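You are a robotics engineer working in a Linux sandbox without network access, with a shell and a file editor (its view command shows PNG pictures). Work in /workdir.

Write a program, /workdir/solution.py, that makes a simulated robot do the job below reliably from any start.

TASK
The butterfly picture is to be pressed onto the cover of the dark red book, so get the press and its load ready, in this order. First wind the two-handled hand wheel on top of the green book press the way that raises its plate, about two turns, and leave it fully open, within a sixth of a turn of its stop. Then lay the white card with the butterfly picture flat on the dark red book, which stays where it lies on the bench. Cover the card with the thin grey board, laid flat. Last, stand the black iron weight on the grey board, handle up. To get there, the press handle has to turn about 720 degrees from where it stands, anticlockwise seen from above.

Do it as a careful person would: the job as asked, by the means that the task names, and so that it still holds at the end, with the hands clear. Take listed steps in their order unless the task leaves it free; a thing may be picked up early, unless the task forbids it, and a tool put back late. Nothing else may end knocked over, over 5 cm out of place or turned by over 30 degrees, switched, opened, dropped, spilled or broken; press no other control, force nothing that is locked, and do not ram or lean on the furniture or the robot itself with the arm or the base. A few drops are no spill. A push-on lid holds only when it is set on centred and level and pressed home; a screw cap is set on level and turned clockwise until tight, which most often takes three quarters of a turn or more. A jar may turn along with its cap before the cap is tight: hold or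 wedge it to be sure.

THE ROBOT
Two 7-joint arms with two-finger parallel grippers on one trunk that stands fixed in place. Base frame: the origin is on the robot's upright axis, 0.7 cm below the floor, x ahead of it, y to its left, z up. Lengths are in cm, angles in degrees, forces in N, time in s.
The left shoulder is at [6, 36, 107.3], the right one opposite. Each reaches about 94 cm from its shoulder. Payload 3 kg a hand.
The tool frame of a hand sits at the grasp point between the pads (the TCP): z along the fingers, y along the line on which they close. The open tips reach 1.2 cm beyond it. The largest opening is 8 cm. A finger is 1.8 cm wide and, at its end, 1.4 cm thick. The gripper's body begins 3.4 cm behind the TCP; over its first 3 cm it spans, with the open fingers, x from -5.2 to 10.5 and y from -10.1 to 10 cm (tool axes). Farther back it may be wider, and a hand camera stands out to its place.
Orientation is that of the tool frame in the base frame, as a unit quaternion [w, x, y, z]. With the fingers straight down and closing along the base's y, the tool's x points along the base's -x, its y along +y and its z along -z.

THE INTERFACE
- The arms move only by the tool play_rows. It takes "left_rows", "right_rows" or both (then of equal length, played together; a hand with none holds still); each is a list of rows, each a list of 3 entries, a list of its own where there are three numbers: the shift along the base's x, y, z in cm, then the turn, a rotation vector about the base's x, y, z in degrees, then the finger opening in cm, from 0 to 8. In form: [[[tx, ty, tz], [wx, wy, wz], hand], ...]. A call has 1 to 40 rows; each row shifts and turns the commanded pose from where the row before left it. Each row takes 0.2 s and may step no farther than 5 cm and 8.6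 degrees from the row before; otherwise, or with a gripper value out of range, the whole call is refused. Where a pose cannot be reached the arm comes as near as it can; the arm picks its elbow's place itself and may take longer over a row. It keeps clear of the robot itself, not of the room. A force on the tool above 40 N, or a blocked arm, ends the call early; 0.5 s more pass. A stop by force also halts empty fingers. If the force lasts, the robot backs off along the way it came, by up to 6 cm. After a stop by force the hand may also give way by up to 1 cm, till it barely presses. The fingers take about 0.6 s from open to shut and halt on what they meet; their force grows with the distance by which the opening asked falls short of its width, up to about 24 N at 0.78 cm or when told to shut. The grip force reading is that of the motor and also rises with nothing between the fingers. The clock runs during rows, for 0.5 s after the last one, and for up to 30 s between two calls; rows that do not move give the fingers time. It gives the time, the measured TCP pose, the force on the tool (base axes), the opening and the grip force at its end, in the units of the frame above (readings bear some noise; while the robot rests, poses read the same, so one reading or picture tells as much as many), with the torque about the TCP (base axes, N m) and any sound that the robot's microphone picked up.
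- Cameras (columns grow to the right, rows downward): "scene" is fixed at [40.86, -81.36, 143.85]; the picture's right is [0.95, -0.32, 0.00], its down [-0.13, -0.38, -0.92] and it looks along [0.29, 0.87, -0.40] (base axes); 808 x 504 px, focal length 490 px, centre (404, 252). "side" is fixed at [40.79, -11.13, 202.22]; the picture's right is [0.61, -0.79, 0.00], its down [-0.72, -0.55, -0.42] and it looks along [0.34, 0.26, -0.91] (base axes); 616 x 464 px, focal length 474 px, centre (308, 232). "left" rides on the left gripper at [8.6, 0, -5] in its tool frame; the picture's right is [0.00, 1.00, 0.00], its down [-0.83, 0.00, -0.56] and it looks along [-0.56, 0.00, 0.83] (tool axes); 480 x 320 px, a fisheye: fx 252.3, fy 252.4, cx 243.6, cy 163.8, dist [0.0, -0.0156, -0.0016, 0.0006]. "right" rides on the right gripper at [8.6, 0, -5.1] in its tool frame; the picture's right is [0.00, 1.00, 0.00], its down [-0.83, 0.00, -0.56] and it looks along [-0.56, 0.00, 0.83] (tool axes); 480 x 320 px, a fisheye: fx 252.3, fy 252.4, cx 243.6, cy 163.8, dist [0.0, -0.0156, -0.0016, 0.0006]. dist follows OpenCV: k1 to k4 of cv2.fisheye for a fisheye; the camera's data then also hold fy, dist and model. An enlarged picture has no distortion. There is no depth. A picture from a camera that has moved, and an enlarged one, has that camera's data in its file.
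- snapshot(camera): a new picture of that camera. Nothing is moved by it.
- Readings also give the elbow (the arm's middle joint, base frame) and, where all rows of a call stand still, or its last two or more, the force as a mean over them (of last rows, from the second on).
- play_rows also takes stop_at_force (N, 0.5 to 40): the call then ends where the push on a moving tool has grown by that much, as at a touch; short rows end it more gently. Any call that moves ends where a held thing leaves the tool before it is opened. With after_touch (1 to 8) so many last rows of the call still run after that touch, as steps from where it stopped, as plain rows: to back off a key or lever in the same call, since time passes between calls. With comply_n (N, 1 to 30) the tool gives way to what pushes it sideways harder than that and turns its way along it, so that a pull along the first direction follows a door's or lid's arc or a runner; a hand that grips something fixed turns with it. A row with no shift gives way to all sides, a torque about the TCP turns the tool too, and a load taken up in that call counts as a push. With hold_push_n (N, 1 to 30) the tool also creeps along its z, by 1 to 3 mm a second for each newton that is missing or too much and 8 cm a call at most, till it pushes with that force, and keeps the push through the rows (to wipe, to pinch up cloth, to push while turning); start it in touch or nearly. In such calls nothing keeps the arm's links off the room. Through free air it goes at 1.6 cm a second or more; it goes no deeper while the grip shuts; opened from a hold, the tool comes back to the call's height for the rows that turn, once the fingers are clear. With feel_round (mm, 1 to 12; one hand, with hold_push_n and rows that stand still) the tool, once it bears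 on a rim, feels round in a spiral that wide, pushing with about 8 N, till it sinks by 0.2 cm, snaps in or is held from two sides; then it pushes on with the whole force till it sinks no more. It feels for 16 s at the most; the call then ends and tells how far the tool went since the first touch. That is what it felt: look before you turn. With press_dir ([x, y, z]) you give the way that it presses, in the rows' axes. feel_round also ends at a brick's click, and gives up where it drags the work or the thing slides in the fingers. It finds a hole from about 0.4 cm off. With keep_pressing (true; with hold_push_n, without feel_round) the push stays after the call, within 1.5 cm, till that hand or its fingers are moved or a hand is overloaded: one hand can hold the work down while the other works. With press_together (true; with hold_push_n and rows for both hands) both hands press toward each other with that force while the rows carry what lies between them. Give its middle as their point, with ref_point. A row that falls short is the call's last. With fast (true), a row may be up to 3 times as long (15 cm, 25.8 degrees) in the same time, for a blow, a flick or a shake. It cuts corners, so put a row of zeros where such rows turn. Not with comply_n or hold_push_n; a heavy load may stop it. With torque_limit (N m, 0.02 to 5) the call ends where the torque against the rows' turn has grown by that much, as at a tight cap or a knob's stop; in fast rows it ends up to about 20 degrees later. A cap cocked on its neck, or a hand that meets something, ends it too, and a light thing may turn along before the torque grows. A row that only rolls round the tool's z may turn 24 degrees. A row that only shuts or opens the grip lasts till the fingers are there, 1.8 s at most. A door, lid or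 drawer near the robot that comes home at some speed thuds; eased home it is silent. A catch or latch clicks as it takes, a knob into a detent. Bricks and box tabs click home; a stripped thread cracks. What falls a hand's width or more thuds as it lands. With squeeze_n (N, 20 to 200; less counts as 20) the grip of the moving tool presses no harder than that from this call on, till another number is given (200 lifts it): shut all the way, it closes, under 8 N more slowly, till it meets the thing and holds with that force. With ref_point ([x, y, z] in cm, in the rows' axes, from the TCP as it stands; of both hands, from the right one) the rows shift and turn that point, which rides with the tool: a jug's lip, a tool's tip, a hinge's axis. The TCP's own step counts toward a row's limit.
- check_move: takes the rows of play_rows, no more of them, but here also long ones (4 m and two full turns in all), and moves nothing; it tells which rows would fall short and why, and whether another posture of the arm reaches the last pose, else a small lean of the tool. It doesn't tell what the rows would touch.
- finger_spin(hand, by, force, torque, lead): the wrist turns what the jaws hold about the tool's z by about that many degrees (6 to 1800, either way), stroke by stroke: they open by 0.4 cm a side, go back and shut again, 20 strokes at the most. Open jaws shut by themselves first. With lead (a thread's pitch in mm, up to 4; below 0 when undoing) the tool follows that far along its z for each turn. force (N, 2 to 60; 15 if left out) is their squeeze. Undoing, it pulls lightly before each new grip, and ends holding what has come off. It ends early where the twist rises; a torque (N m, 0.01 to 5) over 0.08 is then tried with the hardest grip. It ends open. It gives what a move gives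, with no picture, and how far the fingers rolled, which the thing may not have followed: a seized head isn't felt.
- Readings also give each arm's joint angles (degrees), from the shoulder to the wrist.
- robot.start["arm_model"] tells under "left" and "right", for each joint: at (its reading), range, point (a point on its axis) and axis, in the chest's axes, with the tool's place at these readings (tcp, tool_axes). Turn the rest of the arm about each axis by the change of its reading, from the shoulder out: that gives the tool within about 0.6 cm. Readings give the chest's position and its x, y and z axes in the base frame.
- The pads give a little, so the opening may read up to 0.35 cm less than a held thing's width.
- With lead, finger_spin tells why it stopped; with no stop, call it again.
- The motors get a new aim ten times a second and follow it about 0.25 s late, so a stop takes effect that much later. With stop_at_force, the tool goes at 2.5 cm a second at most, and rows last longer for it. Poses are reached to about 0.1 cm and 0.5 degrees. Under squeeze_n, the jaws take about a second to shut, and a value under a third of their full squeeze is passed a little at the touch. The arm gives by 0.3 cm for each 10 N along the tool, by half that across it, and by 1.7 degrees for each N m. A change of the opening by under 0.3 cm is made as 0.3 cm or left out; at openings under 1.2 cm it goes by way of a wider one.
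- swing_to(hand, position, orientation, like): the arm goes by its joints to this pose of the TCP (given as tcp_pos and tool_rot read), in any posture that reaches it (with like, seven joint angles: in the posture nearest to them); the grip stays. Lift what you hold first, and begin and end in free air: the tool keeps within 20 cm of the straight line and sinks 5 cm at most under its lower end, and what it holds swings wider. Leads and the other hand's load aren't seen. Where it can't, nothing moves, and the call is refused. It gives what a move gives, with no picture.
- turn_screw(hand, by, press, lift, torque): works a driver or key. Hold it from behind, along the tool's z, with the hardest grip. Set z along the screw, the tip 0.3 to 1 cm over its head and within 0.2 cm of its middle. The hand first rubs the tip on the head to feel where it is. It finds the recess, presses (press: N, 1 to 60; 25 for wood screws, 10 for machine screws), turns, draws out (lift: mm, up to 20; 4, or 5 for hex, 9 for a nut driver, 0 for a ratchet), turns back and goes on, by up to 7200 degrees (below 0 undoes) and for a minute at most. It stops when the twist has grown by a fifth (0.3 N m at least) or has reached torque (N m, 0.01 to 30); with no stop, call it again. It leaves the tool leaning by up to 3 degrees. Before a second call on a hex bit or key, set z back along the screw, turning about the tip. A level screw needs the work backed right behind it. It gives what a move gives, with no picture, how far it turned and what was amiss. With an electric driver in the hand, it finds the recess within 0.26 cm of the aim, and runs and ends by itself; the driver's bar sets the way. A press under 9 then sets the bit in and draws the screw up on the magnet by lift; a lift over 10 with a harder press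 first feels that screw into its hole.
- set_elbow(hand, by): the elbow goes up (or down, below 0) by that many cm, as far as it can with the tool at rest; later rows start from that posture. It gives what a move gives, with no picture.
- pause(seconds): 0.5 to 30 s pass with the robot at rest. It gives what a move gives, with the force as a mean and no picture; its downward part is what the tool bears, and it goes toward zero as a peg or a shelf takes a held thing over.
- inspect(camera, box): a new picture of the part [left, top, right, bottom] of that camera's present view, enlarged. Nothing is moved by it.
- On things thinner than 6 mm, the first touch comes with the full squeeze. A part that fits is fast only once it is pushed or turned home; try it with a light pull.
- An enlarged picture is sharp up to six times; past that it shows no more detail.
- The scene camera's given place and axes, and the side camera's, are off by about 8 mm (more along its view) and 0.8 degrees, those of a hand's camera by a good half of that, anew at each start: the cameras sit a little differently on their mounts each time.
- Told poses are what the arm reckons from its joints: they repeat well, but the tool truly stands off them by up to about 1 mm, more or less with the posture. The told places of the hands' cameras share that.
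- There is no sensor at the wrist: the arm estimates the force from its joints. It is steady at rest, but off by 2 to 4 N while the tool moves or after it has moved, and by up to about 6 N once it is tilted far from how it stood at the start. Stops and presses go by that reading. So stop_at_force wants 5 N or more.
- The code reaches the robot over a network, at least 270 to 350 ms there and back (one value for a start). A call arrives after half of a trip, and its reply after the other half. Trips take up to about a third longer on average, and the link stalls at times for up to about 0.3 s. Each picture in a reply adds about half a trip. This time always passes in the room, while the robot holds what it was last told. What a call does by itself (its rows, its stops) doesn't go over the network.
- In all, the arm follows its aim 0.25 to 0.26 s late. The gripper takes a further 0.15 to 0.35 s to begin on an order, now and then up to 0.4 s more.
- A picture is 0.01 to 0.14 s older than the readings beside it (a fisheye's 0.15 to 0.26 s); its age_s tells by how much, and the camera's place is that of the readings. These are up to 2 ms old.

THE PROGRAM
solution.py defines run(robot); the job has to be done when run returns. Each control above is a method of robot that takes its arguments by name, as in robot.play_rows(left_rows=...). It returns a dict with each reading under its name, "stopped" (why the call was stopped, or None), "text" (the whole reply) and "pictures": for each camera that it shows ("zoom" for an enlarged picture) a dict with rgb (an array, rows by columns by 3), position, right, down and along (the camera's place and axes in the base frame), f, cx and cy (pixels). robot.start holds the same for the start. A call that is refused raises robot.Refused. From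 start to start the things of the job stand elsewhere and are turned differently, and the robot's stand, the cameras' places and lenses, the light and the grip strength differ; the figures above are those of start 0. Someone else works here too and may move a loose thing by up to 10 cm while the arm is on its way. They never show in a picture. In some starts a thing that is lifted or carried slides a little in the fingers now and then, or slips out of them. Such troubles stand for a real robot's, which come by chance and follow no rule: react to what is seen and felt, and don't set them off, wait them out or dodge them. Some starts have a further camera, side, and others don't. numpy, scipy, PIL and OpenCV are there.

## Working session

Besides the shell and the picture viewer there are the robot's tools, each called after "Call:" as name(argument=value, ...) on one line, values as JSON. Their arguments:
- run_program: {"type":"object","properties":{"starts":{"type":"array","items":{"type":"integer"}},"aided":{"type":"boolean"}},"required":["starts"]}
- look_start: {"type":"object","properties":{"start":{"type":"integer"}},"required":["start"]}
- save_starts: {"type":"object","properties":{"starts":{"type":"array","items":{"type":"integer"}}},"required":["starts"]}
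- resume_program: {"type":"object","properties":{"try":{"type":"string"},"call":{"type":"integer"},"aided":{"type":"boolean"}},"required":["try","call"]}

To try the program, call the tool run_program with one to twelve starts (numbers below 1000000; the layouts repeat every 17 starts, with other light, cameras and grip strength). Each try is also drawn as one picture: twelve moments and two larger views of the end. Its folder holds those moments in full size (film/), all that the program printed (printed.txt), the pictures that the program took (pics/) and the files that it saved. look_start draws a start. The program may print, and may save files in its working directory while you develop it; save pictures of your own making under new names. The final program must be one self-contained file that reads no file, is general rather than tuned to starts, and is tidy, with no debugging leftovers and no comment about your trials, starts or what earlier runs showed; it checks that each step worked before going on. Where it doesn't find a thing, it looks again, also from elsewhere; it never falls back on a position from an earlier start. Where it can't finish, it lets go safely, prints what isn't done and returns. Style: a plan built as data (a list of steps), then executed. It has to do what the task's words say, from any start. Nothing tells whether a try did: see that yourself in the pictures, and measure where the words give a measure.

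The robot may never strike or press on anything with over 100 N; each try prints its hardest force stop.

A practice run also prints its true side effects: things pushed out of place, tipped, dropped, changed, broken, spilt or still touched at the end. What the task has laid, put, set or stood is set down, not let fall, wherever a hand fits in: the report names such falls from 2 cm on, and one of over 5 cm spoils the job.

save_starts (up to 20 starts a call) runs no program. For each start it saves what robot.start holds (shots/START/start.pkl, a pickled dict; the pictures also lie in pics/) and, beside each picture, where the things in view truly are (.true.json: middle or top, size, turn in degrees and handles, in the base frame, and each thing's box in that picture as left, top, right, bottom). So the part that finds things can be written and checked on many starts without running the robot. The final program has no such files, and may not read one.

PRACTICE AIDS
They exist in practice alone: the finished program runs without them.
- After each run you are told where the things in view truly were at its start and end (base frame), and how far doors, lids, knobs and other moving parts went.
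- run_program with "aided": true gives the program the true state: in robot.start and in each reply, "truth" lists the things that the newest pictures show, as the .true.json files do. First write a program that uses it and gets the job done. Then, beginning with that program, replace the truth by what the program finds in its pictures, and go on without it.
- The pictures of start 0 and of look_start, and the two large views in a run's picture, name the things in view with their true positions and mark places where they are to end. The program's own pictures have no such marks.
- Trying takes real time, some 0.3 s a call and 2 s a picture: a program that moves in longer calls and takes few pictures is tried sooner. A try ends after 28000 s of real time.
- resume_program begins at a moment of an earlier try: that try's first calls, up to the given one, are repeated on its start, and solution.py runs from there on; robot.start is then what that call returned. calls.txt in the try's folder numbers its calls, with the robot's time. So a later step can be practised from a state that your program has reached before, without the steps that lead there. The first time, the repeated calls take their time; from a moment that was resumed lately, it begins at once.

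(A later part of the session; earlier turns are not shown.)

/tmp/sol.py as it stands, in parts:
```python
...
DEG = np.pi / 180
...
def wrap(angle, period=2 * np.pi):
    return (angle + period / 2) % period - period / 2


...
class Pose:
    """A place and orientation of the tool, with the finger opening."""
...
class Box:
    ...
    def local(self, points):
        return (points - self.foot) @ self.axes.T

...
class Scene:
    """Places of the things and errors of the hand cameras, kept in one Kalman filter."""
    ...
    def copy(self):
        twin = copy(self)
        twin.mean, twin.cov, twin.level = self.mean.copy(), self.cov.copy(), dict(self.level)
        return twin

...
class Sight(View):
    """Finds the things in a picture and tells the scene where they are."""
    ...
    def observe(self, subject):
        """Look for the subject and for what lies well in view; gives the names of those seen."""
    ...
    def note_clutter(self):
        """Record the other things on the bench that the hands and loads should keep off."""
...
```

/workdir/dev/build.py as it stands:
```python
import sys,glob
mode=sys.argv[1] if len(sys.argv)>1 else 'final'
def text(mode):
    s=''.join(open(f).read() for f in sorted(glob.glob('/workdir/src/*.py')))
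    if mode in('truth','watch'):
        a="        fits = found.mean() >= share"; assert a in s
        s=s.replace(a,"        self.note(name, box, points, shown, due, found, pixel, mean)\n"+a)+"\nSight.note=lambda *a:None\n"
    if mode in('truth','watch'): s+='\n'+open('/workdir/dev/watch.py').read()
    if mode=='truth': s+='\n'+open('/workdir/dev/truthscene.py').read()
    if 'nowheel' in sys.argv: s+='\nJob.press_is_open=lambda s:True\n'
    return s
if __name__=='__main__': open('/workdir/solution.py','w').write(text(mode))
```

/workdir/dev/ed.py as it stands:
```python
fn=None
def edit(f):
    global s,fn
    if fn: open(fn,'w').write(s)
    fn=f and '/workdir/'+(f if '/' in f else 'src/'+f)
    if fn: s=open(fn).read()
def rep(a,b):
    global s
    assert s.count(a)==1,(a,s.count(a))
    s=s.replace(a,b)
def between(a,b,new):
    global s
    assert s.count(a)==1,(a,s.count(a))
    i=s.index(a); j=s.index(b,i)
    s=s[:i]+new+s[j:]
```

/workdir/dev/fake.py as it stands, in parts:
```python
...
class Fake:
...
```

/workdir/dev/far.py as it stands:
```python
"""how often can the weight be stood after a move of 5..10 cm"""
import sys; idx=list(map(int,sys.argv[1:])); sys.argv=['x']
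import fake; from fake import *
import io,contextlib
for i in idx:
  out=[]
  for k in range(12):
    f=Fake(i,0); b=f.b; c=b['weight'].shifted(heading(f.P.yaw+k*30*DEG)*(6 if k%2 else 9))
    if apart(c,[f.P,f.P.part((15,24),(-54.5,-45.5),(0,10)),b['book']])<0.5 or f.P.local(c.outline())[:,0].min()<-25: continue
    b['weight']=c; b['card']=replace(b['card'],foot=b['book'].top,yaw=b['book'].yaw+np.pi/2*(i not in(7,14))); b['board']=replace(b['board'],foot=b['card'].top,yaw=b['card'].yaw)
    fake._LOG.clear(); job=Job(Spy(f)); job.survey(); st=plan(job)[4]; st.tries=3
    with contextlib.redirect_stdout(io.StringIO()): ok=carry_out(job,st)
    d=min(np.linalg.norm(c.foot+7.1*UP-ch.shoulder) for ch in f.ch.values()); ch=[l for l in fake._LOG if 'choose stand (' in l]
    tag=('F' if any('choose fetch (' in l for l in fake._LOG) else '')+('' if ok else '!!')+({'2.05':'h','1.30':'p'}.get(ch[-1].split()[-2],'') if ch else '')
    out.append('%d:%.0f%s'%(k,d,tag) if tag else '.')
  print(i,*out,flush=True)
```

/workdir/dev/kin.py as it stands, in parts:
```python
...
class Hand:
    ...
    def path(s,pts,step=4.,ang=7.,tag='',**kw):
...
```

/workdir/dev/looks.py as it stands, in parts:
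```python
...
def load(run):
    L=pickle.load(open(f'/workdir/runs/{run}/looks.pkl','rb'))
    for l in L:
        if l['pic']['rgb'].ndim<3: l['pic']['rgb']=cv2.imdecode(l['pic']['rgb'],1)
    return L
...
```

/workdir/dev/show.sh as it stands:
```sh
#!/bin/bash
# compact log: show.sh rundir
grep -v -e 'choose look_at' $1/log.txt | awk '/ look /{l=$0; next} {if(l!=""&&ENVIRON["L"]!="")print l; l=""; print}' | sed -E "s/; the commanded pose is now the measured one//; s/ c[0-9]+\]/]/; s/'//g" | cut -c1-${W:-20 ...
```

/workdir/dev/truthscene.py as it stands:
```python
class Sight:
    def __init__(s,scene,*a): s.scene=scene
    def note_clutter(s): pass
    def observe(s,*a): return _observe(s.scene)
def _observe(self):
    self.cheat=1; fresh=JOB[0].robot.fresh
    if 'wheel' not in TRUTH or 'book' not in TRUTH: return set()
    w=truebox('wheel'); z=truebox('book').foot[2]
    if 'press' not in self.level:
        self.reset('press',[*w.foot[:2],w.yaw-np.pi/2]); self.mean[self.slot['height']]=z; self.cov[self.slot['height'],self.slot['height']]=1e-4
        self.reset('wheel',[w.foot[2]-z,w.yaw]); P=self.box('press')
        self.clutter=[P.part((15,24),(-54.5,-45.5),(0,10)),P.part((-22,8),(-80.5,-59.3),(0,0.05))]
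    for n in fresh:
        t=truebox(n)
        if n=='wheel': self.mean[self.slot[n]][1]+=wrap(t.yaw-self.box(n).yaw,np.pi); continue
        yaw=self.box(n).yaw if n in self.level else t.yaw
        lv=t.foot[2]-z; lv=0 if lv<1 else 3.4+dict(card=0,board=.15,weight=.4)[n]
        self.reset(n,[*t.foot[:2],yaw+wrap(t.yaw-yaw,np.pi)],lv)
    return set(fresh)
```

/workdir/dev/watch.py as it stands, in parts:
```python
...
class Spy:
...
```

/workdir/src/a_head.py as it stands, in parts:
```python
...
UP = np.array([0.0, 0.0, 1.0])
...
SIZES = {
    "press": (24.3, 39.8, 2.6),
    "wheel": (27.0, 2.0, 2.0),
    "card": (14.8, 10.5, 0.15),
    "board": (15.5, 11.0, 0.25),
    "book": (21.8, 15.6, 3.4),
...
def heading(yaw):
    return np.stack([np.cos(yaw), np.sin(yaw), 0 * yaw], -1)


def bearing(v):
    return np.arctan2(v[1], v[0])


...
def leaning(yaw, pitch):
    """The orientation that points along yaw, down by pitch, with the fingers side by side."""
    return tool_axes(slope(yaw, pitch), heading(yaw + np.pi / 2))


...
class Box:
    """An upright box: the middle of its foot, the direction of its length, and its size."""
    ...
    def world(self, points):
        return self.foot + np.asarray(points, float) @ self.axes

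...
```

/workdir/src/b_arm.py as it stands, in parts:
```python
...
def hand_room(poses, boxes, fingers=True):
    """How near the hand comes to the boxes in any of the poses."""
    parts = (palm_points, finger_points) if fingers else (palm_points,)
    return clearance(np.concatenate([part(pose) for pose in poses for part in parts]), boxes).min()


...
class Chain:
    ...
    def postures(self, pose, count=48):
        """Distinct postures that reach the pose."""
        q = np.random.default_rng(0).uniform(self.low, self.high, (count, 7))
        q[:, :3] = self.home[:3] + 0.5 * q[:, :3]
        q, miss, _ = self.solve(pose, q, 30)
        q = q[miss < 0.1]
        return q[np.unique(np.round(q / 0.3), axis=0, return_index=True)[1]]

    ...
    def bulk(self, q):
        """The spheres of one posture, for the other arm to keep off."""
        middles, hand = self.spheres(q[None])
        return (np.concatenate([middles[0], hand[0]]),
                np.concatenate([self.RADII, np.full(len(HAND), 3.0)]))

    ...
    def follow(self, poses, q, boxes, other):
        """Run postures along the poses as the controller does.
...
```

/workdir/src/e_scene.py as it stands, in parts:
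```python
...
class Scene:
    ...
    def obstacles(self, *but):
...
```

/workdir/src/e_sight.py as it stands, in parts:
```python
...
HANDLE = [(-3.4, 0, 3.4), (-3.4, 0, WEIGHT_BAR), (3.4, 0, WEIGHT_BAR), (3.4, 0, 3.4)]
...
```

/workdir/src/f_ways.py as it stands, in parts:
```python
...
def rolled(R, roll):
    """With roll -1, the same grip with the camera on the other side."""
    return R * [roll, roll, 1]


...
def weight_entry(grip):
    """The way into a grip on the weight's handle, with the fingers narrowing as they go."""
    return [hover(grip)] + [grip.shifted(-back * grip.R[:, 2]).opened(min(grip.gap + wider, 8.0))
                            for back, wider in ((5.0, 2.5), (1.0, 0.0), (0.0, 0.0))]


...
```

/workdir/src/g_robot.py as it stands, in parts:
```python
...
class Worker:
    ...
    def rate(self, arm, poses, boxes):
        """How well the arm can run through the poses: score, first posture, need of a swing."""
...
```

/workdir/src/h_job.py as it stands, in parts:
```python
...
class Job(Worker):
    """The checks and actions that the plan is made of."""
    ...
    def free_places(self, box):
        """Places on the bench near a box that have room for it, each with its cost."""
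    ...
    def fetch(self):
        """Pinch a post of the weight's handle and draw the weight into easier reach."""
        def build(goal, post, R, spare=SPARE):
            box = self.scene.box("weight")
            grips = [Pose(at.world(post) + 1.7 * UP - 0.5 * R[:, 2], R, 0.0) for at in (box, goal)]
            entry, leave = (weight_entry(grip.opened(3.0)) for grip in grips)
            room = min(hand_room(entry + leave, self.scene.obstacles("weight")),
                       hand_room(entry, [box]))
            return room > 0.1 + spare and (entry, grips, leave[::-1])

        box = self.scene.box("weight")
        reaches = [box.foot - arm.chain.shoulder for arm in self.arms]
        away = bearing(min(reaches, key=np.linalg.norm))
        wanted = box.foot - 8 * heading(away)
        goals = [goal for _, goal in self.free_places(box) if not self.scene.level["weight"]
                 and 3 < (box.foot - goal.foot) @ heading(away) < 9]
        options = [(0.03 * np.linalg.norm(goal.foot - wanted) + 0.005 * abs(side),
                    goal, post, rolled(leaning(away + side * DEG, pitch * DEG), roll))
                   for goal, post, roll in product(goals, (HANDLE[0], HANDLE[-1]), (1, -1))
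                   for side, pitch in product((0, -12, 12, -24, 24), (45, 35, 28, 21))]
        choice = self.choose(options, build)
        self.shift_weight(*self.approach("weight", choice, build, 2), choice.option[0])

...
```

```bash
cd /workdir/dev; export OMP_NUM_THREADS=1; cat see.py | head -40; sed -n 80,140p watch.py; sed -n 1,170p ../src/e_sight.py
```

```text
# replay looks through the vision: see.py run [indices to draw]
import sys,time; A=sys.argv[1:]; sys.argv=['x']
from build import text
open('/tmp/sol.py','w').write(text('watch')); exec(compile(text('watch'),'/tmp/sol.py','exec'))
from util import tile,gam,start,truth; from looks import load
import types,os
if os.environ.get('X'): exec(os.environ['X'])
NOTES=[]
Sight.note=lambda s,*a:NOTES.append(a)
_abs=absorb; SUR=[]
def absorb(scene,misses,*a,**k):
    r=_abs(scene,misses,*a,**k)
    if not k and NOTES[-1][0] not in dict(SUR): SUR.append((NOTES[-1][0],r[2]))
    return r
SC=[None]
def getlooks(run):
    if run.isdigit():
        s=start(int(run)); T={k:v for k,v in truth(int(run)).items() if v}; L=[]
        for n in('left','right'):
            w,x,y,z=s[n+'_tool_rot']; L.append(dict(pic=s['pictures'][n],name=n,pose=(np.array(s[n+'_tcp_pos']),Rotation.from_quat([x,y,z,w]).as_matrix(),8.0),truth=T,fresh=list(T),call=0))
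        return L
    return load(run)
FACE=[]
Sight.note2=lambda s,n,*a:FACE.append((n,n in TRUTH and np.linalg.norm(NOTES[-1][1].foot-truebox(n).foot)<3,*a))
def subjects(i,l,sc):
    if i<8: return 'press'
    p=l['pose'][0]+l['pose'][1][:,2]*8; best=None
    for n in l['fresh']:
        if n=='book' or n=='card' and sc.level.get('board'): continue
        t=truebox(n).foot; d=min(np.linalg.norm(t-l['pose'][0]-l['pose'][1][:,2]*k) for k in(0,5,10,15,20))
        if best is None or d<best[0]: best=(d,n)
    return best[1]
def replay(run,draw=(),verbose=True,zoom=1.5,upto=999):
    sc=SC[0]=Scene(); ims=[]; prev={}; P=None; E=[]; rng=np.random.default_rng(1)
    for i,l in enumerate(getlooks(run)[:upto+1]):
        TRUTH.clear(); TRUTH.update(l['truth'])
        if 'state' in l and not os.environ.get('FREE'): sc.mean,sc.cov,sc.level=[copy(x) for x in l['state']]
        else:
          for n in l['fresh']:
            t=truebox(n)
def _route(s,a,b,*k):
    t=_time.process_time()
    try: r=_rt(s,a,b,*k)
    except Trouble: log('  NOROUTE',np.degrees(a).round(),np.degrees(b).round()); raise
    P=np.concatenate([[a],r]); L=np.linalg.norm(np.diff(P,axis=0),axis=1).sum()/np.linalg.norm(b-a)
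    if L>1.001: log('  detour %.2f n%d cpu %.1f'%(L,len(r),_time.process_time()-t))
    return r
Chain.route=_route
_wrap(Scene,'turn_wheel',before=lambda s,g:JOB[0] and _F.append('%.0f:%s%.1f'%(g/DEG,np.round(JOB[0].active.force@Box(0,bearing(JOB[0].active.pose.p-s.box('wheel').foot),0).axes.T).astype(int),JOB[0].active.width)))
_wrap(Job,'wind',after=lambda s,r:(log('stroke turned %.0f effort %.0f'%(s.turned/DEG,s.effort),np.degrees(s.stops),*_F),_F.clear()))
_wrap(Job,'__init__',before=lambda s,r:JOB.__setitem__(0,s))
_run=run
def run(robot):
    try: _run(Spy(robot))
    finally:
        if all(n in TRUTH for n in LOOSE) and JOB[0]: log('TRUE',*[n+str(truebox(b).local(truebox(n).foot))+'%.0f/%s'%(wrap(truebox(n).yaw-truebox(b).yaw,np.pi)/DEG,TRUTH[n].get('tilt')) for b,n in zip(LOOSE,LOOSE[1:])],'wheel',TRUTH['wheel']['now'])
        log('end'); open('log.txt','w').write('\n'.join(_LOG)+'\n'); _pk.dump(LOOKS,open('looks.pkl','wb'))


# ---------------------------------------------------------------- sight

# By how much a thing's lightness, warmth and redness differ from those of the bench's wood.
COLOURS = {
    "press": ((-9, -0.45), (-9, -0.2), (-9, 0.03)),
    "wheel": ((-2.0, 0.7), (0.28, 9), (-9, -0.12)),
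    "book": ((-9, 0.5), (-0.6, 9), (0.33, 9)),
    "card": ((-2.0, 9), (-9, -0.25), (-0.25, 0.4)),
    "board": ((-3.0, 0.75), (-0.85, -0.22), (-0.15, 0.4)),
    "weight": ((-9, -0.1), (-0.9, -0.1), (-0.25, 0.42)),
    "pot": ((-9, -0.5), (-0.9, -0.1), (-0.25, 0.42)),
    "endpaper": ((0.45, 9), (-0.7, -0.1), (-0.25, 0.2)),
}
# What sets a solid thing off most from its surroundings.
MARKS = {"press": (-0.5, -1.2, 0), "weight": (-0.6, -1.0, 0), "wheel": (0, 1, 0), "book": (0, 0, 1)}
TRUST = {"press": 0.1, "weight": 0.08, "book": 0.3}     # bevels and shadows blur their outlines
HANDLE = [(-3.4, 0, 3.4), (-3.4, 0, WEIGHT_BAR), (3.4, 0, WEIGHT_BAR), (3.4, 0, 3.4)]
PROFILE = np.arange(-48.0, 49.0)        # pixels across an edge, from the inside out


def tints(rgb):
    """Lightness, warmth and redness, on a logarithmic scale."""
    return np.log(rgb + 4) @ np.array([[1 / 3] * 3, [1, 0, -1], [1, -2, 1]], np.float32).T


def likeness(name, tint):
    """From 0 to 1, how well tints suit a thing."""
    low, high = np.array(COLOURS[name], np.float32).T
    return np.clip(0.5 + np.minimum(tint - low, high - tint).min(-1) / 0.1, 0, 1)


def sample(image, pixels):
    flat = pixels.reshape(len(pixels), -1, 2).astype(np.float32)
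    values = cv2.remap(image, flat, None, cv2.INTER_LINEAR)
    return values.reshape(pixels.shape[:-1] + image.shape[2:])


def label(book, toward):
    """The part of the book that bears its label, if that lies this way from its middle."""
    return book.part(np.copysign((2.4, 6.6), toward @ book.axes[0]), (-4.9, 4.9), (0, book.size[2]))


def contour(name, box, eye):
    """Points on a thing's outline as the eye sees it, and the outline's anticlockwise direction.

    Both are in the thing's frame.
    """
    eye, rows = box.local(eye), []
    if name == "wheel":
        for grip in np.outer([-1, 1], [WHEEL_RADIUS, 0, 0]):
            left = unit(np.cross(UP, grip - eye))
            rows += [(grip + UP * height + side * 1.18 * left, -side * UP)
                     for side in (-1, 1) for height in np.linspace(3.3, 5.7, 5)]
            rows += [(grip + UP * GRIP_TOP + x * left, left) for x in (-0.2, 0, 0.2)]
        return np.array(rows).transpose(1, 0, 2)
    for quarter in (2,) if name == "press" else range(4):
        out, along = heading(np.array([quarter, quarter + 1]) * np.pi / 2)
        depth, length = box.size[quarter % 2] / 2, box.size[1 - quarter % 2] / 2
        facing = eye @ out > depth
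        if not (name == "book" and eye @ out > depth + 0.05 * eye[2]):      # spine or pages
            rows += [(out * depth + along * length * t + UP * box.size[2] * (not facing), along)
                     for t in np.linspace(-0.87, 0.87, 12)]
    return np.array(rows).transpose(1, 0, 2)


class View:
    """A picture from a hand's fisheye camera."""

    def __init__(self, scene, arm, picture):
        self.scene, self.camera, self.lens = scene, arm.name, picture
        self.eye = np.array(picture["position"], float)
        self.axes = np.array([picture[key] for key in ("right", "down", "along")], float)
        self.rgb = cv2.GaussianBlur(picture["rgb"].astype(np.float32), (0, 0), 0.7)
        self.free = self.free_pixels(arm.pose.opened(arm.width))
        self.wood = scene.wood.setdefault(self.camera, self.wood_tint())

    def free_pixels(self, pose):
        """1 where the picture shows the room, 0 on the fingers and beyond the lens's circle."""
        free, lens = np.zeros(self.rgb.shape[:2], np.float32), self.lens
        cv2.circle(free, (int(lens["cx"]), int(lens["cy"])), int(lens["f"]), 1, -1)
        for side in (-1, 1):
            shape = [(x, side * (pose.gap / 2 + y), z) for x in (-1.1, 1.1)
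                     for y, z in ((0, TIP), (FINGER, TIP), (0, -1.5), (4.0, -4.0), (0.5, -4.0))]
            hull = cv2.convexHull(self.pixels(pose.p + np.array(shape) @ pose.R.T).astype(np.int32))
            cv2.fillConvexPoly(free, hull, 0)
            cv2.polylines(free, [hull], True, 0, 30)
        return free

    def wood_tint(self):
        """The usual tint of what is warmer than most of the picture."""
        seen = tints(self.rgb[self.free > 0])
        light, warm, red = (seen - np.median(seen, axis=0)).T
        plain = (abs(light) < 0.6) & (abs(red) < 0.35)
        return np.median(seen[plain & (warm >= min(0.2, warm[plain].max()))], axis=0)

    def pixels(self, points, mean=None):
        """Where points appear, given the camera's errors."""
        lens = self.lens
        error = self.scene.value(self.camera, mean) + self.scene.value("shake", mean)
        d = ((points - self.eye) @ self.axes.T - error[:3]) @ turning(error[3:])
        r = np.hypot(d[..., :1], d[..., 1:2]) + 1e-9
        angle = np.minimum(np.arctan2(r, d[..., 2:]), 1.6)
        angle = angle * np.polyval([*lens["dist"][::-1], 1], angle ** 2)
        return d[..., :2] / r * angle * [lens["f"], lens["fy"]] + [lens["cx"], lens["cy"]]

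    def tint(self, points):
        return tints(sample(self.rgb, self.pixels(points))) - self.wood

    def shows(self, points, covers=()):
        shown = sample(self.free, self.pixels(points)) > 0.99
        for box in covers:
            shown[shown] = ~box.hides(points[shown], self.eye)
        return shown

    def edges(self, name, points, directions, mean, reach):
        """Where the thing ends near each point: the pixel, the edge's normal, whether found."""
        def ahead(values, by):
            return np.roll(values, -by, axis=1)

        at = self.pixels(points, mean)
        along = self.pixels(points + 0.3 * directions, mean) - at
        normal = unit(along @ [[0, 1], [-1, 0]])
        strip = (at[:, None, None] + PROFILE[:, None, None] * normal[:, None, None]
                 + np.linspace(-1, 1, 5)[:, None] * along[:, None, None])
        rgb, free = sample(self.rgb, strip).mean(2), sample(self.free, strip).min(2) > 0.99
        tint, rise = tints(rgb) - self.wood, np.linalg.norm(ahead(rgb, 1) - ahead(rgb, -1), axis=2)
        limit = reach * self.lens["f"] / np.linalg.norm(points - self.eye, axis=1, keepdims=True)
        good = ((rise >= ahead(rise, -1)) & (rise > ahead(rise, 1)) & ahead(free, -3)
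                & ahead(free, 3) & (np.abs(PROFILE) < np.minimum(limit + 1.2, 44)))
        if name in MARKS:       # the strongest step down in its mark
            inner, outer = (ahead(tint @ MARKS[name], by) for by in (-3, 3))
            good &= (inner > 0.25) & (inner - outer > 0.17)
            best = (rise * (inner - outer) * good).argmax(1)
        else:                   # the first step out of a sheet's colour
            good &= ahead(likeness(name, tint), -3) > 0.5
            good &= np.linalg.norm(ahead(tint, 2) - ahead(tint, -2), axis=2) > 0.14
            best = good.argmax(1)
        a, b, c = (rise[np.arange(len(at)), best + k] for k in (-1, 0, 1))
        offset = PROFILE[best] + np.clip((c - a) / (4 * b - 2 * a - 2 * c + 1e-3), -0.5, 0.5)
        return at + offset[:, None] * normal, normal, good.any(1)


class Sight(View):
    """Finds the things in a picture and tells the scene where they are."""
    CELL = 0.5

    def observe(self, subject):
        """Look for the subject and for what lies well in view; gives the names of those seen."""
        scene, seen = self.scene, set()
        scene.reset("shake", 0.0)
        for name in ("press", "wheel", "book", "weight", "board", "card"):
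            handy = name in LOOSE and (name not in scene.level or self.overlooks(scene.box(name)))
            if name == "card" and scene.level.get("card") and scene.level.get("board"):
                if "board" in seen and self.check_cover():
                    seen.add(name)
            elif (name == subject or handy) and self.spot(name):
                seen.add(name)
            if "press" not in scene.level:
                break
        if "book" in seen and not any(scene.level.values()):
            self.note_label()
        return seen

    def overlooks(self, box, steepness=0.6):
        """Whether the camera looks down on a box steeply enough to know it for sure."""
        return unit(self.eye - box.top)[2] > steepness

    def note_clutter(self):
```

```bash
cd /workdir/dev; export OMP_NUM_THREADS=1; sed -n 40,70p see.py; cat > clut.py <<'E'
# clutter as noted in runs: clut.py runs...
import sys; R=sys.argv[1:]; sys.argv=['x']
from build import text
exec(compile(text('watch'),'/tmp/sol.py','exec'))
from looks import load
import types
for run in R:
    L=load(run); sc=Scene()
    for i,l in enumerate(L[:9]):
        if l['subject']!='press': break
        sc.mean,sc.cov,sc.level=[copy(x) for x in l['state']]
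        arm=types.SimpleNamespace(name=l['name'],pose=Pose(l['pose'][0],l['pose'][1],8.0),width=l['pose'][2])
        s=Sight(sc,arm,l['pic']); s.observe('press')
        if i>=2: s.note_clutter()
    B=sc.bench
    print(run,*['%s(%.1f %.1f %.0f)'%('pot' if c.size[2]>1 else 'paper',*B.local(c.foot)[:2],wrap(c.yaw-B.yaw,np.pi)/DEG) for c in sc.clutter],flush=True)
E
cat looks.py | head -12; python clut.py 050_start103
```

```text
            t=truebox(n)
            if n=='wheel':
                if n in prev and n in sc.level and abs(t.foot[2]-prev[n].foot[2])>0.05: sc.turn_wheel((t.foot[2]-prev[n].foot[2])*2*np.pi)
            elif n in prev and n in sc.level and (np.linalg.norm(t.foot-prev[n].foot)>0.1 or abs(wrap(t.yaw-prev[n].yaw))>0.02):
                b=t.shifted(rng.normal(size=3)*0.4); sc.expect(n,b,LEVELS[n] if t.foot[2]>truebox('book').foot[2]+1 else 0.0)
            prev[n]=t
        if P is None and 'wheel' in TRUTH and 'book' in TRUTH: w=truebox('wheel'); P=Box(np.append(w.foot[:2],truebox('book').foot[2]),w.yaw-np.pi/2,SIZES['press'])
        arm=types.SimpleNamespace(name=l['name'],pose=Pose(l['pose'][0],l['pose'][1],8),width=l['pose'][2])
        NOTES.clear(); SUR.clear(); t0=time.time(); v=Sight(sc,arm,l['pic']); seen=v.observe(l.get('subject') or subjects(i,l,sc)); 2<=i<8 and v.note_clutter(); out=[]
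        sur=dict(SUR); last={a[0]:a for a in NOTES}
        for n in('press','wheel')+LOOSE:
            st='%d/%d'%(last[n][5].sum(),last[n][4].sum()) if n in last else ''
            if n in seen:
                b=sc.box(n); t=P if n=='press' else truebox(n) if n in l['fresh'] else None
                if t is not None:
                    e=[*(b.foot-t.foot)@(P or sc.bench).axes.T,wrap(b.yaw-t.yaw,np.pi)/DEG]; E.append((i,n,*e,sur[n]))
                    out.append('%s %s[%.2f %.2f %s%.1f]'%(n[:3],st,e[0],e[1],'z%.2f '%e[2] if n=='wheel' else '',e[3])+('!%.0f'%sur[n] if sur[n]>15 else ''))
                else: out.append('%s %s'%(n[:3],st)+(' %.2f'%sc.value('edge')[0] if n=='edge' else ''))
            elif n in last: out.append('(%s %s)'%(n[:3].upper(),st))
            elif n in l['fresh'] and n!='wheel' and v.overlooks(truebox(n)) and v.shows(truebox(n).outline()).mean()>0.5 and not(n=='card' and sc.level.get('board')): out.append('(%s)'%n.upper())
        if verbose: print(i,l['name'][0],'%.1fs'%(time.time()-t0),'z%.2f'%(sc.value('height')[0]-P.foot[2]) if P else '',*out)
        if i in draw:
            im=gam(l['pic']['rgb']).astype(np.float32); im[v.free<.5]*=[.7,.7,1]; im=cv2.resize(im.astype(np.uint8),None,fx=zoom,fy=zoom,interpolation=cv2.INTER_CUBIC)
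            pt=lambda p:tuple(int(x) for x in ((p+.5)*zoom-.5)*8)
            for n,box,points,shown,due,found,pixel,mean in NOTES:
                for p,s,f,q in zip(v.pixels(points,mean),shown,found,pixel):
                    cv2.circle(im,pt(q if f else p),10,(0,255,0) if f else (255,0,255) if s else (80,80,255),-1,cv2.LINE_AA,3)
            for b in sc.clutter:
                for z in(0,b.size[2]): cv2.polylines(im,[np.array([pt(p) for p in v.pixels(b.outline()-z*UP)])],True,(255,255,0),1,cv2.LINE_AA,3)
            cv2.putText(im,'%s %d'%(run,i),(2,12),0,0.45,(255,255,0)); ims.append(im)
    return sc,P,E,ims
import pickle,cv2,numpy as np,glob
def load(run):
    L=pickle.load(open(f'/workdir/runs/{run}/looks.pkl','rb'))
    for l in L:
        if l['pic']['rgb'].ndim<3: l['pic']['rgb']=cv2.imdecode(l['pic']['rgb'],1)
    return L
if __name__=='__main__':
    import sys; from util import *
    L=load(sys.argv[1]); idx=list(map(int,sys.argv[3:])) or range(len(L)); s=float(sys.argv[2])
    ims=[]
    for i in idx:
        im=cv2.resize(gam(L[i]['pic']['rgb']),None,fx=s,fy=s,interpolation=cv2.INTER_AREA if s<1 else cv2.INTER_CUBIC); cv2.putText(im,'%d c%d'%(i,L[i]['call']),(2,12),0,0.45,(255,255,0)); ims.append(im)
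050_start103 pot(42.6 -88.1 90) pot(44.2 -48.1 90) paper(18.3 -70.0 -0)
```

```bash
cd /workdir/dev; export OMP_NUM_THREADS=1; cat > far4.py <<'E'
import sys; sys.argv=['x']
import fake; from fake import *
from looks import load
L=load('050_start103'); f=Fake(1,0); job=Job(Spy(f)); sc=job.scene
sc.mean,sc.cov,sc.level=[copy(x) for x in L[-1]['state']]
B=sc.bench; print(B, sc.box('wheel'), sc.box('weight'))
sc.clutter=[Box(B.world([44.2,-48.1,0]),B.yaw,SIZES['pot'])]
box=sc.box('weight'); arm=job.arms[1]; ch=arm.chain
away=bearing(box.foot-ch.shoulder)
goals=[g for _,g in job.free_places(box) if 3<(box.foot-g.foot)@heading(away)<9]
print([B.local(g.foot) for g in goals])
other=job.arms[0].chain.bulk(job.rest[job.arms[0]]); boxes=sc.obstacles()
for side in (0,-12,12,-24,24):
  for pitch in (45,35,28,21):
    out=[]
    for post in (HANDLE[0],HANDLE[-1]):
      for roll in (-1,):
        R=rolled(leaning(away+side*DEG,pitch*DEG),roll)
        g=Pose(box.world(post)+1.7*UP-0.5*R[:,2],R,3.0); e=weight_entry(g)
        g2=Pose(goals[0].world(post)+1.7*UP-0.5*R[:,2],R,3.0); e2=weight_entry(g2)
        q=ch.postures(g)
        out.append('%4.1f %4.1f n%d %s|'%(hand_room(e,sc.obstacles('weight')),hand_room(e2,sc.obstacles('weight')),len(q),len(q) and '%.2f %.2f'%(ch.follow([g],q,boxes,other)[0].max(),job.rate(arm,e+[g,g2]+e2[::-1],boxes)[0])))
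    print(side,pitch,*out)
E
python far4.py
```

```text
Box(foot=array([57.1 , 18.42, 82.62]), yaw=np.float64(-0.11086791306124244), size=(0, 0, 0)) Box(foot=array([ 81.95,  15.65, 113.89]), yaw=np.float64(14.064097097063202), size=(27.0, 2.0, 2.0)) Box(foot=array([ 97.02, -20.41,  82.62]), yaw=np.float64(-1.7099310061249544), size=(9.75, 4.7, 3.4))
[array([ 38.96, -34.17,   0.  ]), array([ 38.31, -28.52,   0.  ]), array([ 35.96, -34.17,   0.  ])]
0 45  1.4  3.1 n0 0| -2.5 -0.2 n18 0.68 0.78|
0 35  1.5  2.7 n0 0| -2.3  0.5 n13 0.70 0.80|
0 28  1.4  1.9 n0 0| -2.2  0.9 n9 0.12 -0.02|
0 21  1.4  0.5 n0 0| -2.3  1.3 n13 -0.62 -inf|
-12 45  1.9  1.2 n0 0| -0.7  2.0 n18 0.96 1.00|
-12 35  1.8  1.2 n0 0| -1.0  2.7 n15 0.89 1.00|
-12 28  1.7  1.2 n0 0| -1.3  1.9 n14 0.69 1.00|
-12 21  1.1  0.5 n0 0| -1.5  0.5 n15 0.54 0.59|
12 45 -0.1  2.2 n0 0| -3.3 -0.7 n13 0.37 0.36|
12 35  0.1  2.2 n0 0| -3.4 -1.0 n13 0.34 0.36|
12 28  0.3  1.9 n0 0| -3.4 -1.2 n16 0.37 0.61|
12 21  0.2  0.5 n0 0| -3.4 -0.8 n14 0.40 0.65|
-24 45 -2.2 -1.4 n0 0| -0.7  3.6 n16 0.62 0.85|
-24 35 -2.0 -1.4 n0 0| -0.6  3.1 n18 0.87 1.00|
-24 28 -2.4 -1.5 n0 0| -0.1  1.9 n15 0.94 1.00|
-24 21 -2.1 -1.5 n0 0|  0.3  0.5 n18 0.53 0.52|
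24 45 -0.1  0.6 n0 0| -2.6 -2.0 n1 0.00 -inf|
24 35 -1.2  0.7 n0 0| -2.6 -1.8 n12 0.02 0.03|
24 28 -1.8  0.8 n0 0| -2.7 -1.8 n9 0.04 0.07|
24 21 -1.8  0.8 n0 0| -2.7 -1.8 n15 0.13 0.22|
```

```bash
cd /workdir/dev; export OMP_NUM_THREADS=1; sed -i 's/for side in (0,-12,12,-24,24):/for side in (-24,-30,-36,-42,-48):/; s/for post in (HANDLE\[0\],HANDLE\[-1\]):/for post in (HANDLE[-1],):/; s/for roll in (-1,):/for roll in (-1,1):/' far4.py; sed -i "s/out.append('%4.1f %4.1f n%d %s|'%(/out.append('%4.1f %4.1f %4.1f n%d %s|'%(hand_room(e,[box]),/" far4.py; python far4.py | tail -20; cd ..; for d in runs/0{39,42,45,50}_*; do echo -n "$(basename $d): "; grep -h -o -e '\(card\|board\|weight\|book\) has moved' -e '\(card\|board\|weight\) is not seen where' $d/printed.txt | sort -u | tr '\n' ';'; echo; done | grep -v ': $'; python dev/clut.py 2>&1 | tail -1; cd dev; python clut.py $(cd ../runs; ls -d 050_* 045_*)
```

```text
-24 45  0.6 -0.7  3.6 n16 0.62 0.85|  0.6 -0.7 -0.8 n16 0.63 0.85|
-24 35  0.6 -0.6  3.1 n18 0.87 1.00|  0.6 -0.6 -0.6 n16 0.86 0.75|
-24 28  0.6 -0.1  1.9 n15 0.94 1.00|  0.6 -1.3 -1.3 n16 0.91 0.05|
-24 21  0.6  0.3  0.5 n18 0.53 0.52|  0.6 -2.5 -2.5 n16 0.53 -0.03|
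-30 45  0.6 -0.5  2.8 n6 0.08 -0.00|  0.6 -0.5 -0.8 n11 0.13 0.04|
-30 35  0.6  0.1  2.6 n15 0.76 0.83|  0.6  0.0 -0.6 n17 0.75 0.72|
-30 28  0.6  0.6  1.9 n18 0.71 0.82|  0.6 -1.3 -1.3 n17 0.72 0.23|
-30 21  0.6  1.0  0.5 n14 0.54 0.34|  0.6 -2.5 -2.5 n15 0.54 -0.16|
-36 45  0.6  0.2  0.7 n0 0|  0.6 -0.5 -0.9 n0 0|
-36 35  0.6 -0.8  1.0 n16 0.49 0.66|  0.6 -0.4 -0.6 n18 0.49 0.63|
-36 28  0.6 -0.4  0.7 n16 0.48 0.62|  0.6 -1.3 -1.3 n17 0.48 0.04|
-36 21  0.6 -0.8  0.5 n15 0.37 0.35|  0.6 -2.5 -2.5 n13 0.37 -0.21|
-42 45  0.6  0.2 -0.4 n0 0|  0.6 -1.7 -1.3 n0 0|
-42 35  0.6 -2.6 -1.0 n0 0|  0.6 -1.8 -1.0 n0 0|
-42 28  0.6 -1.8 -1.0 n9 0.03 -0.08|  0.6 -2.7 -1.3 n9 0.03 -0.12|
-42 21  0.6 -2.7 -1.1 n17 -0.06 -inf|  0.6 -2.6 -2.5 n16 -0.03 -inf|
-48 45  0.6  0.5 -0.6 n0 0|  0.6 -1.2 -2.4 n0 0|
-48 35  0.6 -1.8 -2.9 n0 0|  0.6 -2.4 -2.1 n0 0|
-48 28  0.6 -2.3 -1.9 n0 0|  0.6 -3.0 -2.9 n0 0|
-48 21  0.6 -3.0 -2.9 n0 0|  0.6 -2.5 -2.6 n0 0|
039_start52: weight has moved;
039_start54: weight has moved;
039_start64: board is not seen where;
039_start71: board is not seen where;
042_start77: weight has moved;
042_start83: board is not seen where;
045_start73: board is not seen where;
045_start88: weight has moved;
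045_start93: weight is not seen where;
045_start94: board is not seen where;
050_start101: board is not seen where;
050_start102: board is not seen where;
050_start103: weight has moved;
050_start104: weight has moved;
050_start97: board is not seen where;weight is not seen where;
050_start99: board is not seen where;
045_start107 pot(42.6 -88.9 -90) paper(18.1 -70.5 0) pot(44.5 -48.9 -90)
045_start73 pot(43.0 -89.4 -90) pot(44.5 -48.5 -90) paper(18.0 -70.0 0)
045_start85 pot(43.1 -87.9 -60) pot(44.6 -47.0 -90) paper(17.5 -69.5 0)
045_start86 pot(43.7 -89.5 90) pot(44.8 -48.6 90) paper(18.3 -70.5 -0)
045_start87 pot(42.5 -87.5 90) paper(17.5 -69.0 -0) pot(43.5 -48.0 90)
045_start88 pot(42.7 -88.4 -90) pot(44.1 -46.9 -90) paper(17.6 -69.0 0)
045_start89 pot(42.9 -87.9 -90) pot(43.9 -47.5 -90) paper(18.1 -69.0 0)
045_start90 pot(43.3 -88.4 -90) pot(44.5 -48.5 -90) paper(18.0 -70.0 0)
045_start91 pot(42.4 -88.5 90) pot(44.5 -48.6 90) paper(17.9 -69.4 -0)
045_start92 paper(17.6 -70.0 0) pot(43.0 -90.5 -90)
045_start93 pot(42.1 -50.9 -90) pot(42.5 -90.0 -90) paper(18.0 -70.0 0)
045_start94 pot(42.6 -88.0 -90) paper(18.1 -69.5 0) pot(44.1 -47.4 -90)
050_start100 pot(43.2 -89.4 -90) paper(17.7 -69.5 0) pot(44.7 -48.0 -90)
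050_start101 pot(43.2 -89.5 -90) paper(18.1 -70.0 0) pot(42.6 -50.5 -90)
050_start102 pot(44.1 -47.5 -90) paper(18.1 -70.5 0) pot(43.6 -89.5 -90)
050_start103 pot(42.6 -88.1 90) pot(44.2 -48.1 90) paper(18.3 -70.0 -0)
050_start104 pot(42.9 -89.4 -90) paper(18.3 -70.0 0) pot(44.2 -48.4 -90)
050_start105 pot(42.6 -89.5 -90) pot(44.1 -47.5 90) paper(17.5 -69.0 0)
050_start109 paper(17.7 -70.0 0) pot(43.5 -91.5 -90)
050_start95 pot(43.1 -89.5 90) pot(44.0 -48.5 90) paper(18.0 -70.5 -0)
050_start96 pot(42.5 -87.5 -90) pot(44.5 -47.5 -90) paper(18.0 -69.5 0)
050_start97 pot(43.4 -89.9 -90) pot(44.6 -48.9 -90) paper(17.5 -69.5 0)
050_start98 pot(43.1 -89.9 -90) paper(18.1 -70.0 0) pot(44.5 -48.5 -90)
050_start99 paper(17.3 -69.5 -0) pot(43.4 -48.0 -90) pot(54.4 -48.0 -90) pot(44.0 -88.5 -55)
```

```bash
cd /workdir; export OMP_NUM_THREADS=1; cat > dev/moved.py <<'E'
import sys,glob,pickle,os; sys.argv=['x']
sys.path.insert(0,'dev'); os.chdir('dev')
import numpy as np
for d in sorted(glob.glob('../runs/0[345]*_start*/looks.pkl')):
    try: L=pickle.load(open(d,'rb'))
    except Exception: continue
    prev={}
    out=[]
    for i,l in enumerate(L):
        for n in l['fresh']:
            if n=='wheel': continue
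            t=l['truth'][n]; c=np.array(t['centre']+[t['yaw']])
            if n in prev and n in('weight','book'):
                dd=c-prev[n]
                if np.linalg.norm(dd[:2])>1.5 and abs(dd[2])<0.5: out.append('%s %s at %s'%(n,np.round(dd[[0,1,3]],1),np.round(c[:2])))
            prev[n]=c
    if out: print(d.split('/')[2],out)
E
python dev/moved.py; python - <<'E'
import json,glob
for f in sorted(glob.glob('/workdir/shots/1/pics/*.true.json'))[:4]:
    T=json.load(open(f)); T=T if isinstance(T,list) else T.get('things',T)
    print([t['name'] for t in T])
E
```

```text
030_start9 ['weight [-4.6  0.   1. ] at [ 89. -10.]']
031_start20 ['weight [-2.2  1.9 14. ] at [ 80. -28.]', 'weight [ -4.8   7.7 -52. ] at [ 76. -14.]']
032_start39 ['weight [ 7.1 -5.9  1. ] at [ 73. -36.]', 'weight [-2.5 -1.7 39. ] at [ 68. -19.]', 'weight [  5.4   1.3 -79. ] at [ 74. -17.]', 'weight [  7.4  26.5 -77. ] at [ 68. -14.]', 'weight [ -7.4  -1.9 120. ] at [ 68. -20.]', 'weight [  3.2   3.1 -60. ] at [ 71. -17.]', 'weight [ 2.7 -0.1 39. ] at [ 74. -34.]', 'weight [ -4.7   2.2 -78. ] at [ 69. -31.]']
034_start39 ['weight [-0.4  6.8  8. ] at [ 72. -29.]']
035_start51 ['weight [-4.8  1.9  1. ] at [ 76. -23.]']
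035_start53 ['weight [-2.8 -6.9  1. ] at [ 87. -34.]']
035_start60 ['weight [-4.5 -0.1  3. ] at [ 89. -10.]', 'weight [-1.5 -9.5  2. ] at [ 88. -19.]']
039_start52 ['weight [-3.1 -4.6 -1. ] at [ 88. -26.]']
039_start54 ['weight [-6.6 -1.6  1. ] at [ 76. -31.]']
043_start77 ['weight [-3.9 -0.4 -6. ] at [ 90. -10.]']
045_start88 ['weight [-5.6 -0.7  1. ] at [ 77. -30.]']
045_start93 ['weight [ 5.4 -5.2  1. ] at [81. 52.]']
045_start94 ['weight [-4.9  0.1  6. ] at [89. -9.]']
050_start103 ['weight [ 6.3  1.1 -4. ] at [ 97. -20.]']
050_start104 ['weight [ 5.7 -0.3  0. ] at [ 95. -28.]', 'weight [ -5.1  -0.5 -22. ] at [ 90. -28.]']
050_start97 ['weight [0.8 9.2 0. ] at [ 91. -24.]']
['press handle', 'mounted butterfly drawing', 'red book', 'cover board', 'iron weight']
['press handle', 'mounted butterfly drawing', 'red book', 'cover board', 'iron weight']
['press handle', 'mounted butterfly drawing', 'red book', 'cover board', 'iron weight']
['press handle', 'mounted butterfly drawing', 'red book', 'cover board', 'iron weight']
```

```bash
cd /workdir; for s in 99 104 97; do echo "== $s"; L=1 W=230 dev/show.sh runs/050_start$s | awk '/] stand/{f=1} f' | head -30; done
```

```text
== 99
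[270 t666] stand
[270 t666]  choose stand (0.72, left, , (17.21 -29.33 3.80 -0.8) -0.33 58/82 1 3.60)
[274 t678]  look left weight(32.92 -54.15 0.00 3.7)e[0.05 -0.01 0.09 0.4]
[275 t682] TROUBLE weigh_down the left hand has met something
[278 t689]  drew back 4.4 4.4 [ 2.2  1.3 -0.2]
[284 t706]  look left board(17.20 -29.31 3.55 -0.8)e[0.05 -0.04 0.04 -0.1] book(16.92 -29.34 0.00 0.0)e[-0.03 -0.04 0.09 -0.3] card(17.14 -29.40 3.40 -0.9)e[0.07 -0.04 0.09 -0.2] weight(32.92 -54.15 0.00 3.6)e[0.05 -0.01 0.09 0.3]
[284 t706] stand
[284 t706]  choose stand (0.47, left, , (17.20 -29.31 3.80 -0.8) -0.06 58/82 -1 3.60)
[288 t714]  look left weight(32.93 -54.15 0.00 3.5)e[0.06 -0.00 0.09 0.2]
[292 t727]  carried weight 0.0 20.2 [  2.8   1.6 -13.6] to (16.82 -29.28 3.80 -0.8)
[296 t738]  drew back 4.4 4.4 [ 3.6  2.3 -0.3]
[298 t740]  look left board(17.19 -29.32 3.55 -0.8)e[0.05 -0.04 0.04 -0.1] book(16.92 -29.34 0.00 -0.0)e[-0.03 -0.04 0.09 -0.3] card(17.14 -29.40 3.40 -0.9)e[0.07 -0.04 0.09 -0.2] weight(17.21 -29.36 3.80 -0.2)e[0.09 -0.07 0.09 0.
[299 t744] TRUE card[-0.14 -0.    3.4 ]-1/0 board[0.07 0.07 0.2 ]0/0 weight[0.  0.  0.2]0/0 wheel 0.0
[299 t744] end
== 104
[242 t600] stand
[242 t600]  choose stand (0.79, right, , (14.34 -31.36 3.80 -87.6) 0.07 75/82 1 3.60)
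[246 t612]  look right weight(35.31 -42.63 0.00 -4.3)e[-0.04 -0.09 0.07 0.1]
[246 t612] TROUBLE weigh_down the weight has moved
[249 t619]  drew back 6.1 6.1 [-0.4 -1.8 -1.2]
[253 t634]  look right board(14.29 -31.36 3.55 -87.6)e[-0.06 -0.01 0.02 -0.2] book(13.89 -31.25 0.00 -88.1)e[-0.15 0.04 0.07 0.3] card(14.38 -31.27 3.40 -88.0)e[-0.06 0.06 0.07 0.4] weight(35.31 -42.61 0.00 -4.4)e[-0.05 -0.07 0.07
[253 t634] stand
[253 t634]  choose stand None
[253 t634]  choose fetch (0.90, right, , (30.31 -42.61 0.00 -4.4) -195/0/195 R(5,45,-1))
[257 t649]  look right weight(35.23 -42.60 0.00 -4.5)e[-0.11 -0.05 0.06 -0.1]
[261 t657]  carried weight 1.0 29.6 [ 2.7 -1.2 -0.5] to (30.19 -42.57 0.00 -4.1)
[265 t666]  drew back 3.0 3.0 [ 0.8 -1.1  0.4]
[269 t671]  look right board(14.29 -31.36 3.55 -87.6)e[-0.05 -0.02 0.01 -0.2] book(13.89 -31.24 0.00 -88.1)e[-0.15 0.03 0.06 0.3] card(14.38 -31.27 3.40 -88.0)e[-0.05 0.06 0.06 0.4] weight(30.49 -42.81 0.00 -12.0)e[0.25 0.70 0.06 
[269 t671] stand
[269 t671]  choose stand (0.80, right, , (14.29 -31.36 3.80 -87.6) 0.21 75/82 1 3.60)
[271 t680]  look right board(14.27 -31.36 3.55 -87.6)e[-0.08 -0.02 0.01 -0.2] book(13.88 -31.25 0.00 -88.1)e[-0.15 0.03 0.06 0.3] weight(30.41 -43.40 0.00 -22.9)e[0.10 0.12 0.06 3.5]
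[271 t680] TROUBLE weigh_down the weight has moved
[275 t690]  look right board(14.28 -31.36 3.55 -87.6)e[-0.07 -0.02 0.01 -0.2] book(13.88 -31.24 0.00 -88.1)e[-0.16 0.04 0.06 0.3] card(14.38 -31.27 3.40 -88.0)e[-0.06 0.06 0.06 0.4] weight(30.39 -43.46 0.00 -24.0)e[0.07 0.06 0.06 
[275 t690] stand
[275 t690]  choose stand (0.81, right, , (14.28 -31.36 3.80 -87.6) 0.42 75/82 1 3.60)
[279 t701]  look right weight(30.39 -43.56 0.00 -25.4)e[0.06 -0.04 0.06 1.0]
[283 t714]  carried weight 0.0 23.2 [ -0.9  -1.2 -12.4] to (14.28 -31.34 3.80 -87.8)
[287 t725]  drew back 4.4 4.4 [-1.2 -3.  -1. ]
[289 t727]  look right board(14.28 -31.36 3.55 -87.6)e[-0.07 -0.02 0.01 -0.2] book(13.89 -31.25 0.00 -88.1)e[-0.15 0.03 0.06 0.3] card(14.38 -31.27 3.40 -88.0)e[-0.06 0.06 0.06 0.4] weight(14.12 -31.38 3.80 -87.8)e[-0.23 -0.02 0.0
[290 t732] TRUE card[-0.07 -0.41  3.4 ]0/0 board[-0.01  0.1   0.2 ]1/0 weight[0.  0.  0.2]0/0 wheel 0.0
[290 t732] end
== 97
[253 t584] stand
[253 t584]  choose stand (0.83, right, , (16.76 -30.18 3.80 -89.8) -0.70 75/82 -1 3.60)
[257 t591]  look right
[257 t591]   MISSED weight 41
[257 t591] TROUBLE weigh_down the weight is not seen where it was
[260 t598]  drew back 6.1 6.1 [ 0.2  0.1 -0.8]
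[266 t610]  look right board(16.73 -30.19 3.55 -89.9)e[-0.08 0.14 0.01 -0.2] book(16.95 -30.32 0.00 0.0)e[-0.07 0.08 0.06 -0.3] card(16.87 -30.25 3.40 -89.6)e[0.06 0.06 0.06 0.0] weight(32.06 -39.30 0.00 40.0)e[-0.06 0.04 0.06 -0.
[266 t610] stand
[266 t610]  choose stand (0.83, right, , (16.73 -30.19 3.80 -89.9) -0.70 75/82 -1 3.60)
[270 t618]  look right weight(32.07 -39.31 0.00 40.3)e[-0.05 0.02 0.06 -0.0]
[274 t630]  carried weight 0.0 24.5 [  2.1  -0.7 -13.5] to (16.75 -30.18 3.80 -89.6)
[278 t641]  drew back 4.4 4.4 [-0.2 -0.5 -1.3]
[280 t643]  look right board(16.74 -30.19 3.55 -89.9)e[0.05 0.13 0.09 -0.2] book(16.96 -30.32 0.00 0.0)e[-0.05 0.09 0.04 -0.3] card(16.87 -30.25 3.40 -89.6)e[0.08 0.07 0.04 0.0] weight(16.76 -30.24 3.80 89.4)e[-0.03 -0.01 0.04 0.0
[281 t646]   swing err 6
[282 t648] TRUE card[ 0.21 -0.08  3.4 ]-90/0 board[-0.01  0.1   0.1 ]0/0 weight[-0.11  0.09  0.3 ]-1/0 wheel 0.0
[282 t648] end
```

```bash
cd /workdir/dev; export OMP_NUM_THREADS=1; cat build.py; grep -n "clutter" *.py | grep -v -e see.py -e clut.py -e far4 | head
```

```text
import sys,glob
mode=sys.argv[1] if len(sys.argv)>1 else 'final'
def text(mode):
    s=''.join(open(f).read() for f in sorted(glob.glob('/workdir/src/*.py')))
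    if mode in('truth','watch'):
        a="        fits = found.mean() >= share"; assert a in s
        s=s.replace(a,"        self.note(name, box, points, shown, due, found, pixel, mean)\n"+a)+"\nSight.note=lambda *a:None\n"
    if mode in('truth','watch'): s+='\n'+open('/workdir/dev/watch.py').read()
    if mode=='truth': s+='\n'+open('/workdir/dev/truthscene.py').read()
    if 'nowheel' in sys.argv: s+='\nJob.press_is_open=lambda s:True\n'
    return s
if __name__=='__main__': open('/workdir/solution.py','w').write(text(mode))
drop.py:16:            sc.mean,sc.cov,sc.level=l['state']; v=Sight(sc,types.SimpleNamespace(name=l['name'],pose=Pose(l['pose'][0],l['pose'][1],8),width=l['pose'][2]),l['pic']); job.seen=v.observe(l['subject']); 2<=i<8 and v.note_clutter()
seeall.py:10:    print(run,'z',lines[7].split()[3] if len(lines)>8 else '',lines[-2].split()[3],'clutter',*['%d(%.0f %.0f)'%(b.size[2],*P.local(b.foot)[:2]) for b in sc.clutter]); print('   miss',*miss)
truthscene.py:3:    def note_clutter(s): pass
truthscene.py:12:        self.clutter=[P.part((15,24),(-54.5,-45.5),(0,10)),P.part((-22,8),(-80.5,-59.3),(0,0.05))]
```

```bash
cd /workdir/dev; export OMP_NUM_THREADS=1; sed -i 's/P.part((15,24),(-54.5,-45.5),(0,10))/P.part((15.3,23.3),(-52.2,-44.2),(0,10))/' truthscene.py fake.py far.py; cat > e_.py <<'E'
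from ed import *
edit('h_job.py')
rep("product((0, -12, 12, -24, 24), (45, 35, 28, 21))]","product(range(-36, 37, 6), (45, 35, 28, 21))]")
edit(None)
E
python e_.py; (timeout 570 python far.py 0 1 2 3 4 5 6 7 8 > /tmp/a.txt 2>&1 & timeout 570 python far.py 9 10 11 12 13 14 15 16 > /tmp/b.txt 2>&1; wait); cat /tmp/a.txt /tmp/b.txt
```

```text
0 . . . . . . . . . . . .
1 0:96!! 1:94F 2:94F 3:90F . . . .
2 . . . . . . . 11:91F
3 . . . . . . .
4 . . . . . . . . . .
5 . . . . . . . . . . . .
6 . . . . . . . . . .
7 . . . . .
8 . . . .
9 0:102!! 1:99!! 2:100!! 3:95F . . . . 9:92F 11:98!!
10 . . . . . . . . . .
11 . . . . . . 10:95F
12 2:91F . . . . . .
13 1:90F . . . . . . . .
14 . . . . . 8:92F 9:94!! 10:98!! 11:96F
15 . . . . . . . .
16 1:94F 2:94F . . . . . . 11:93F
```

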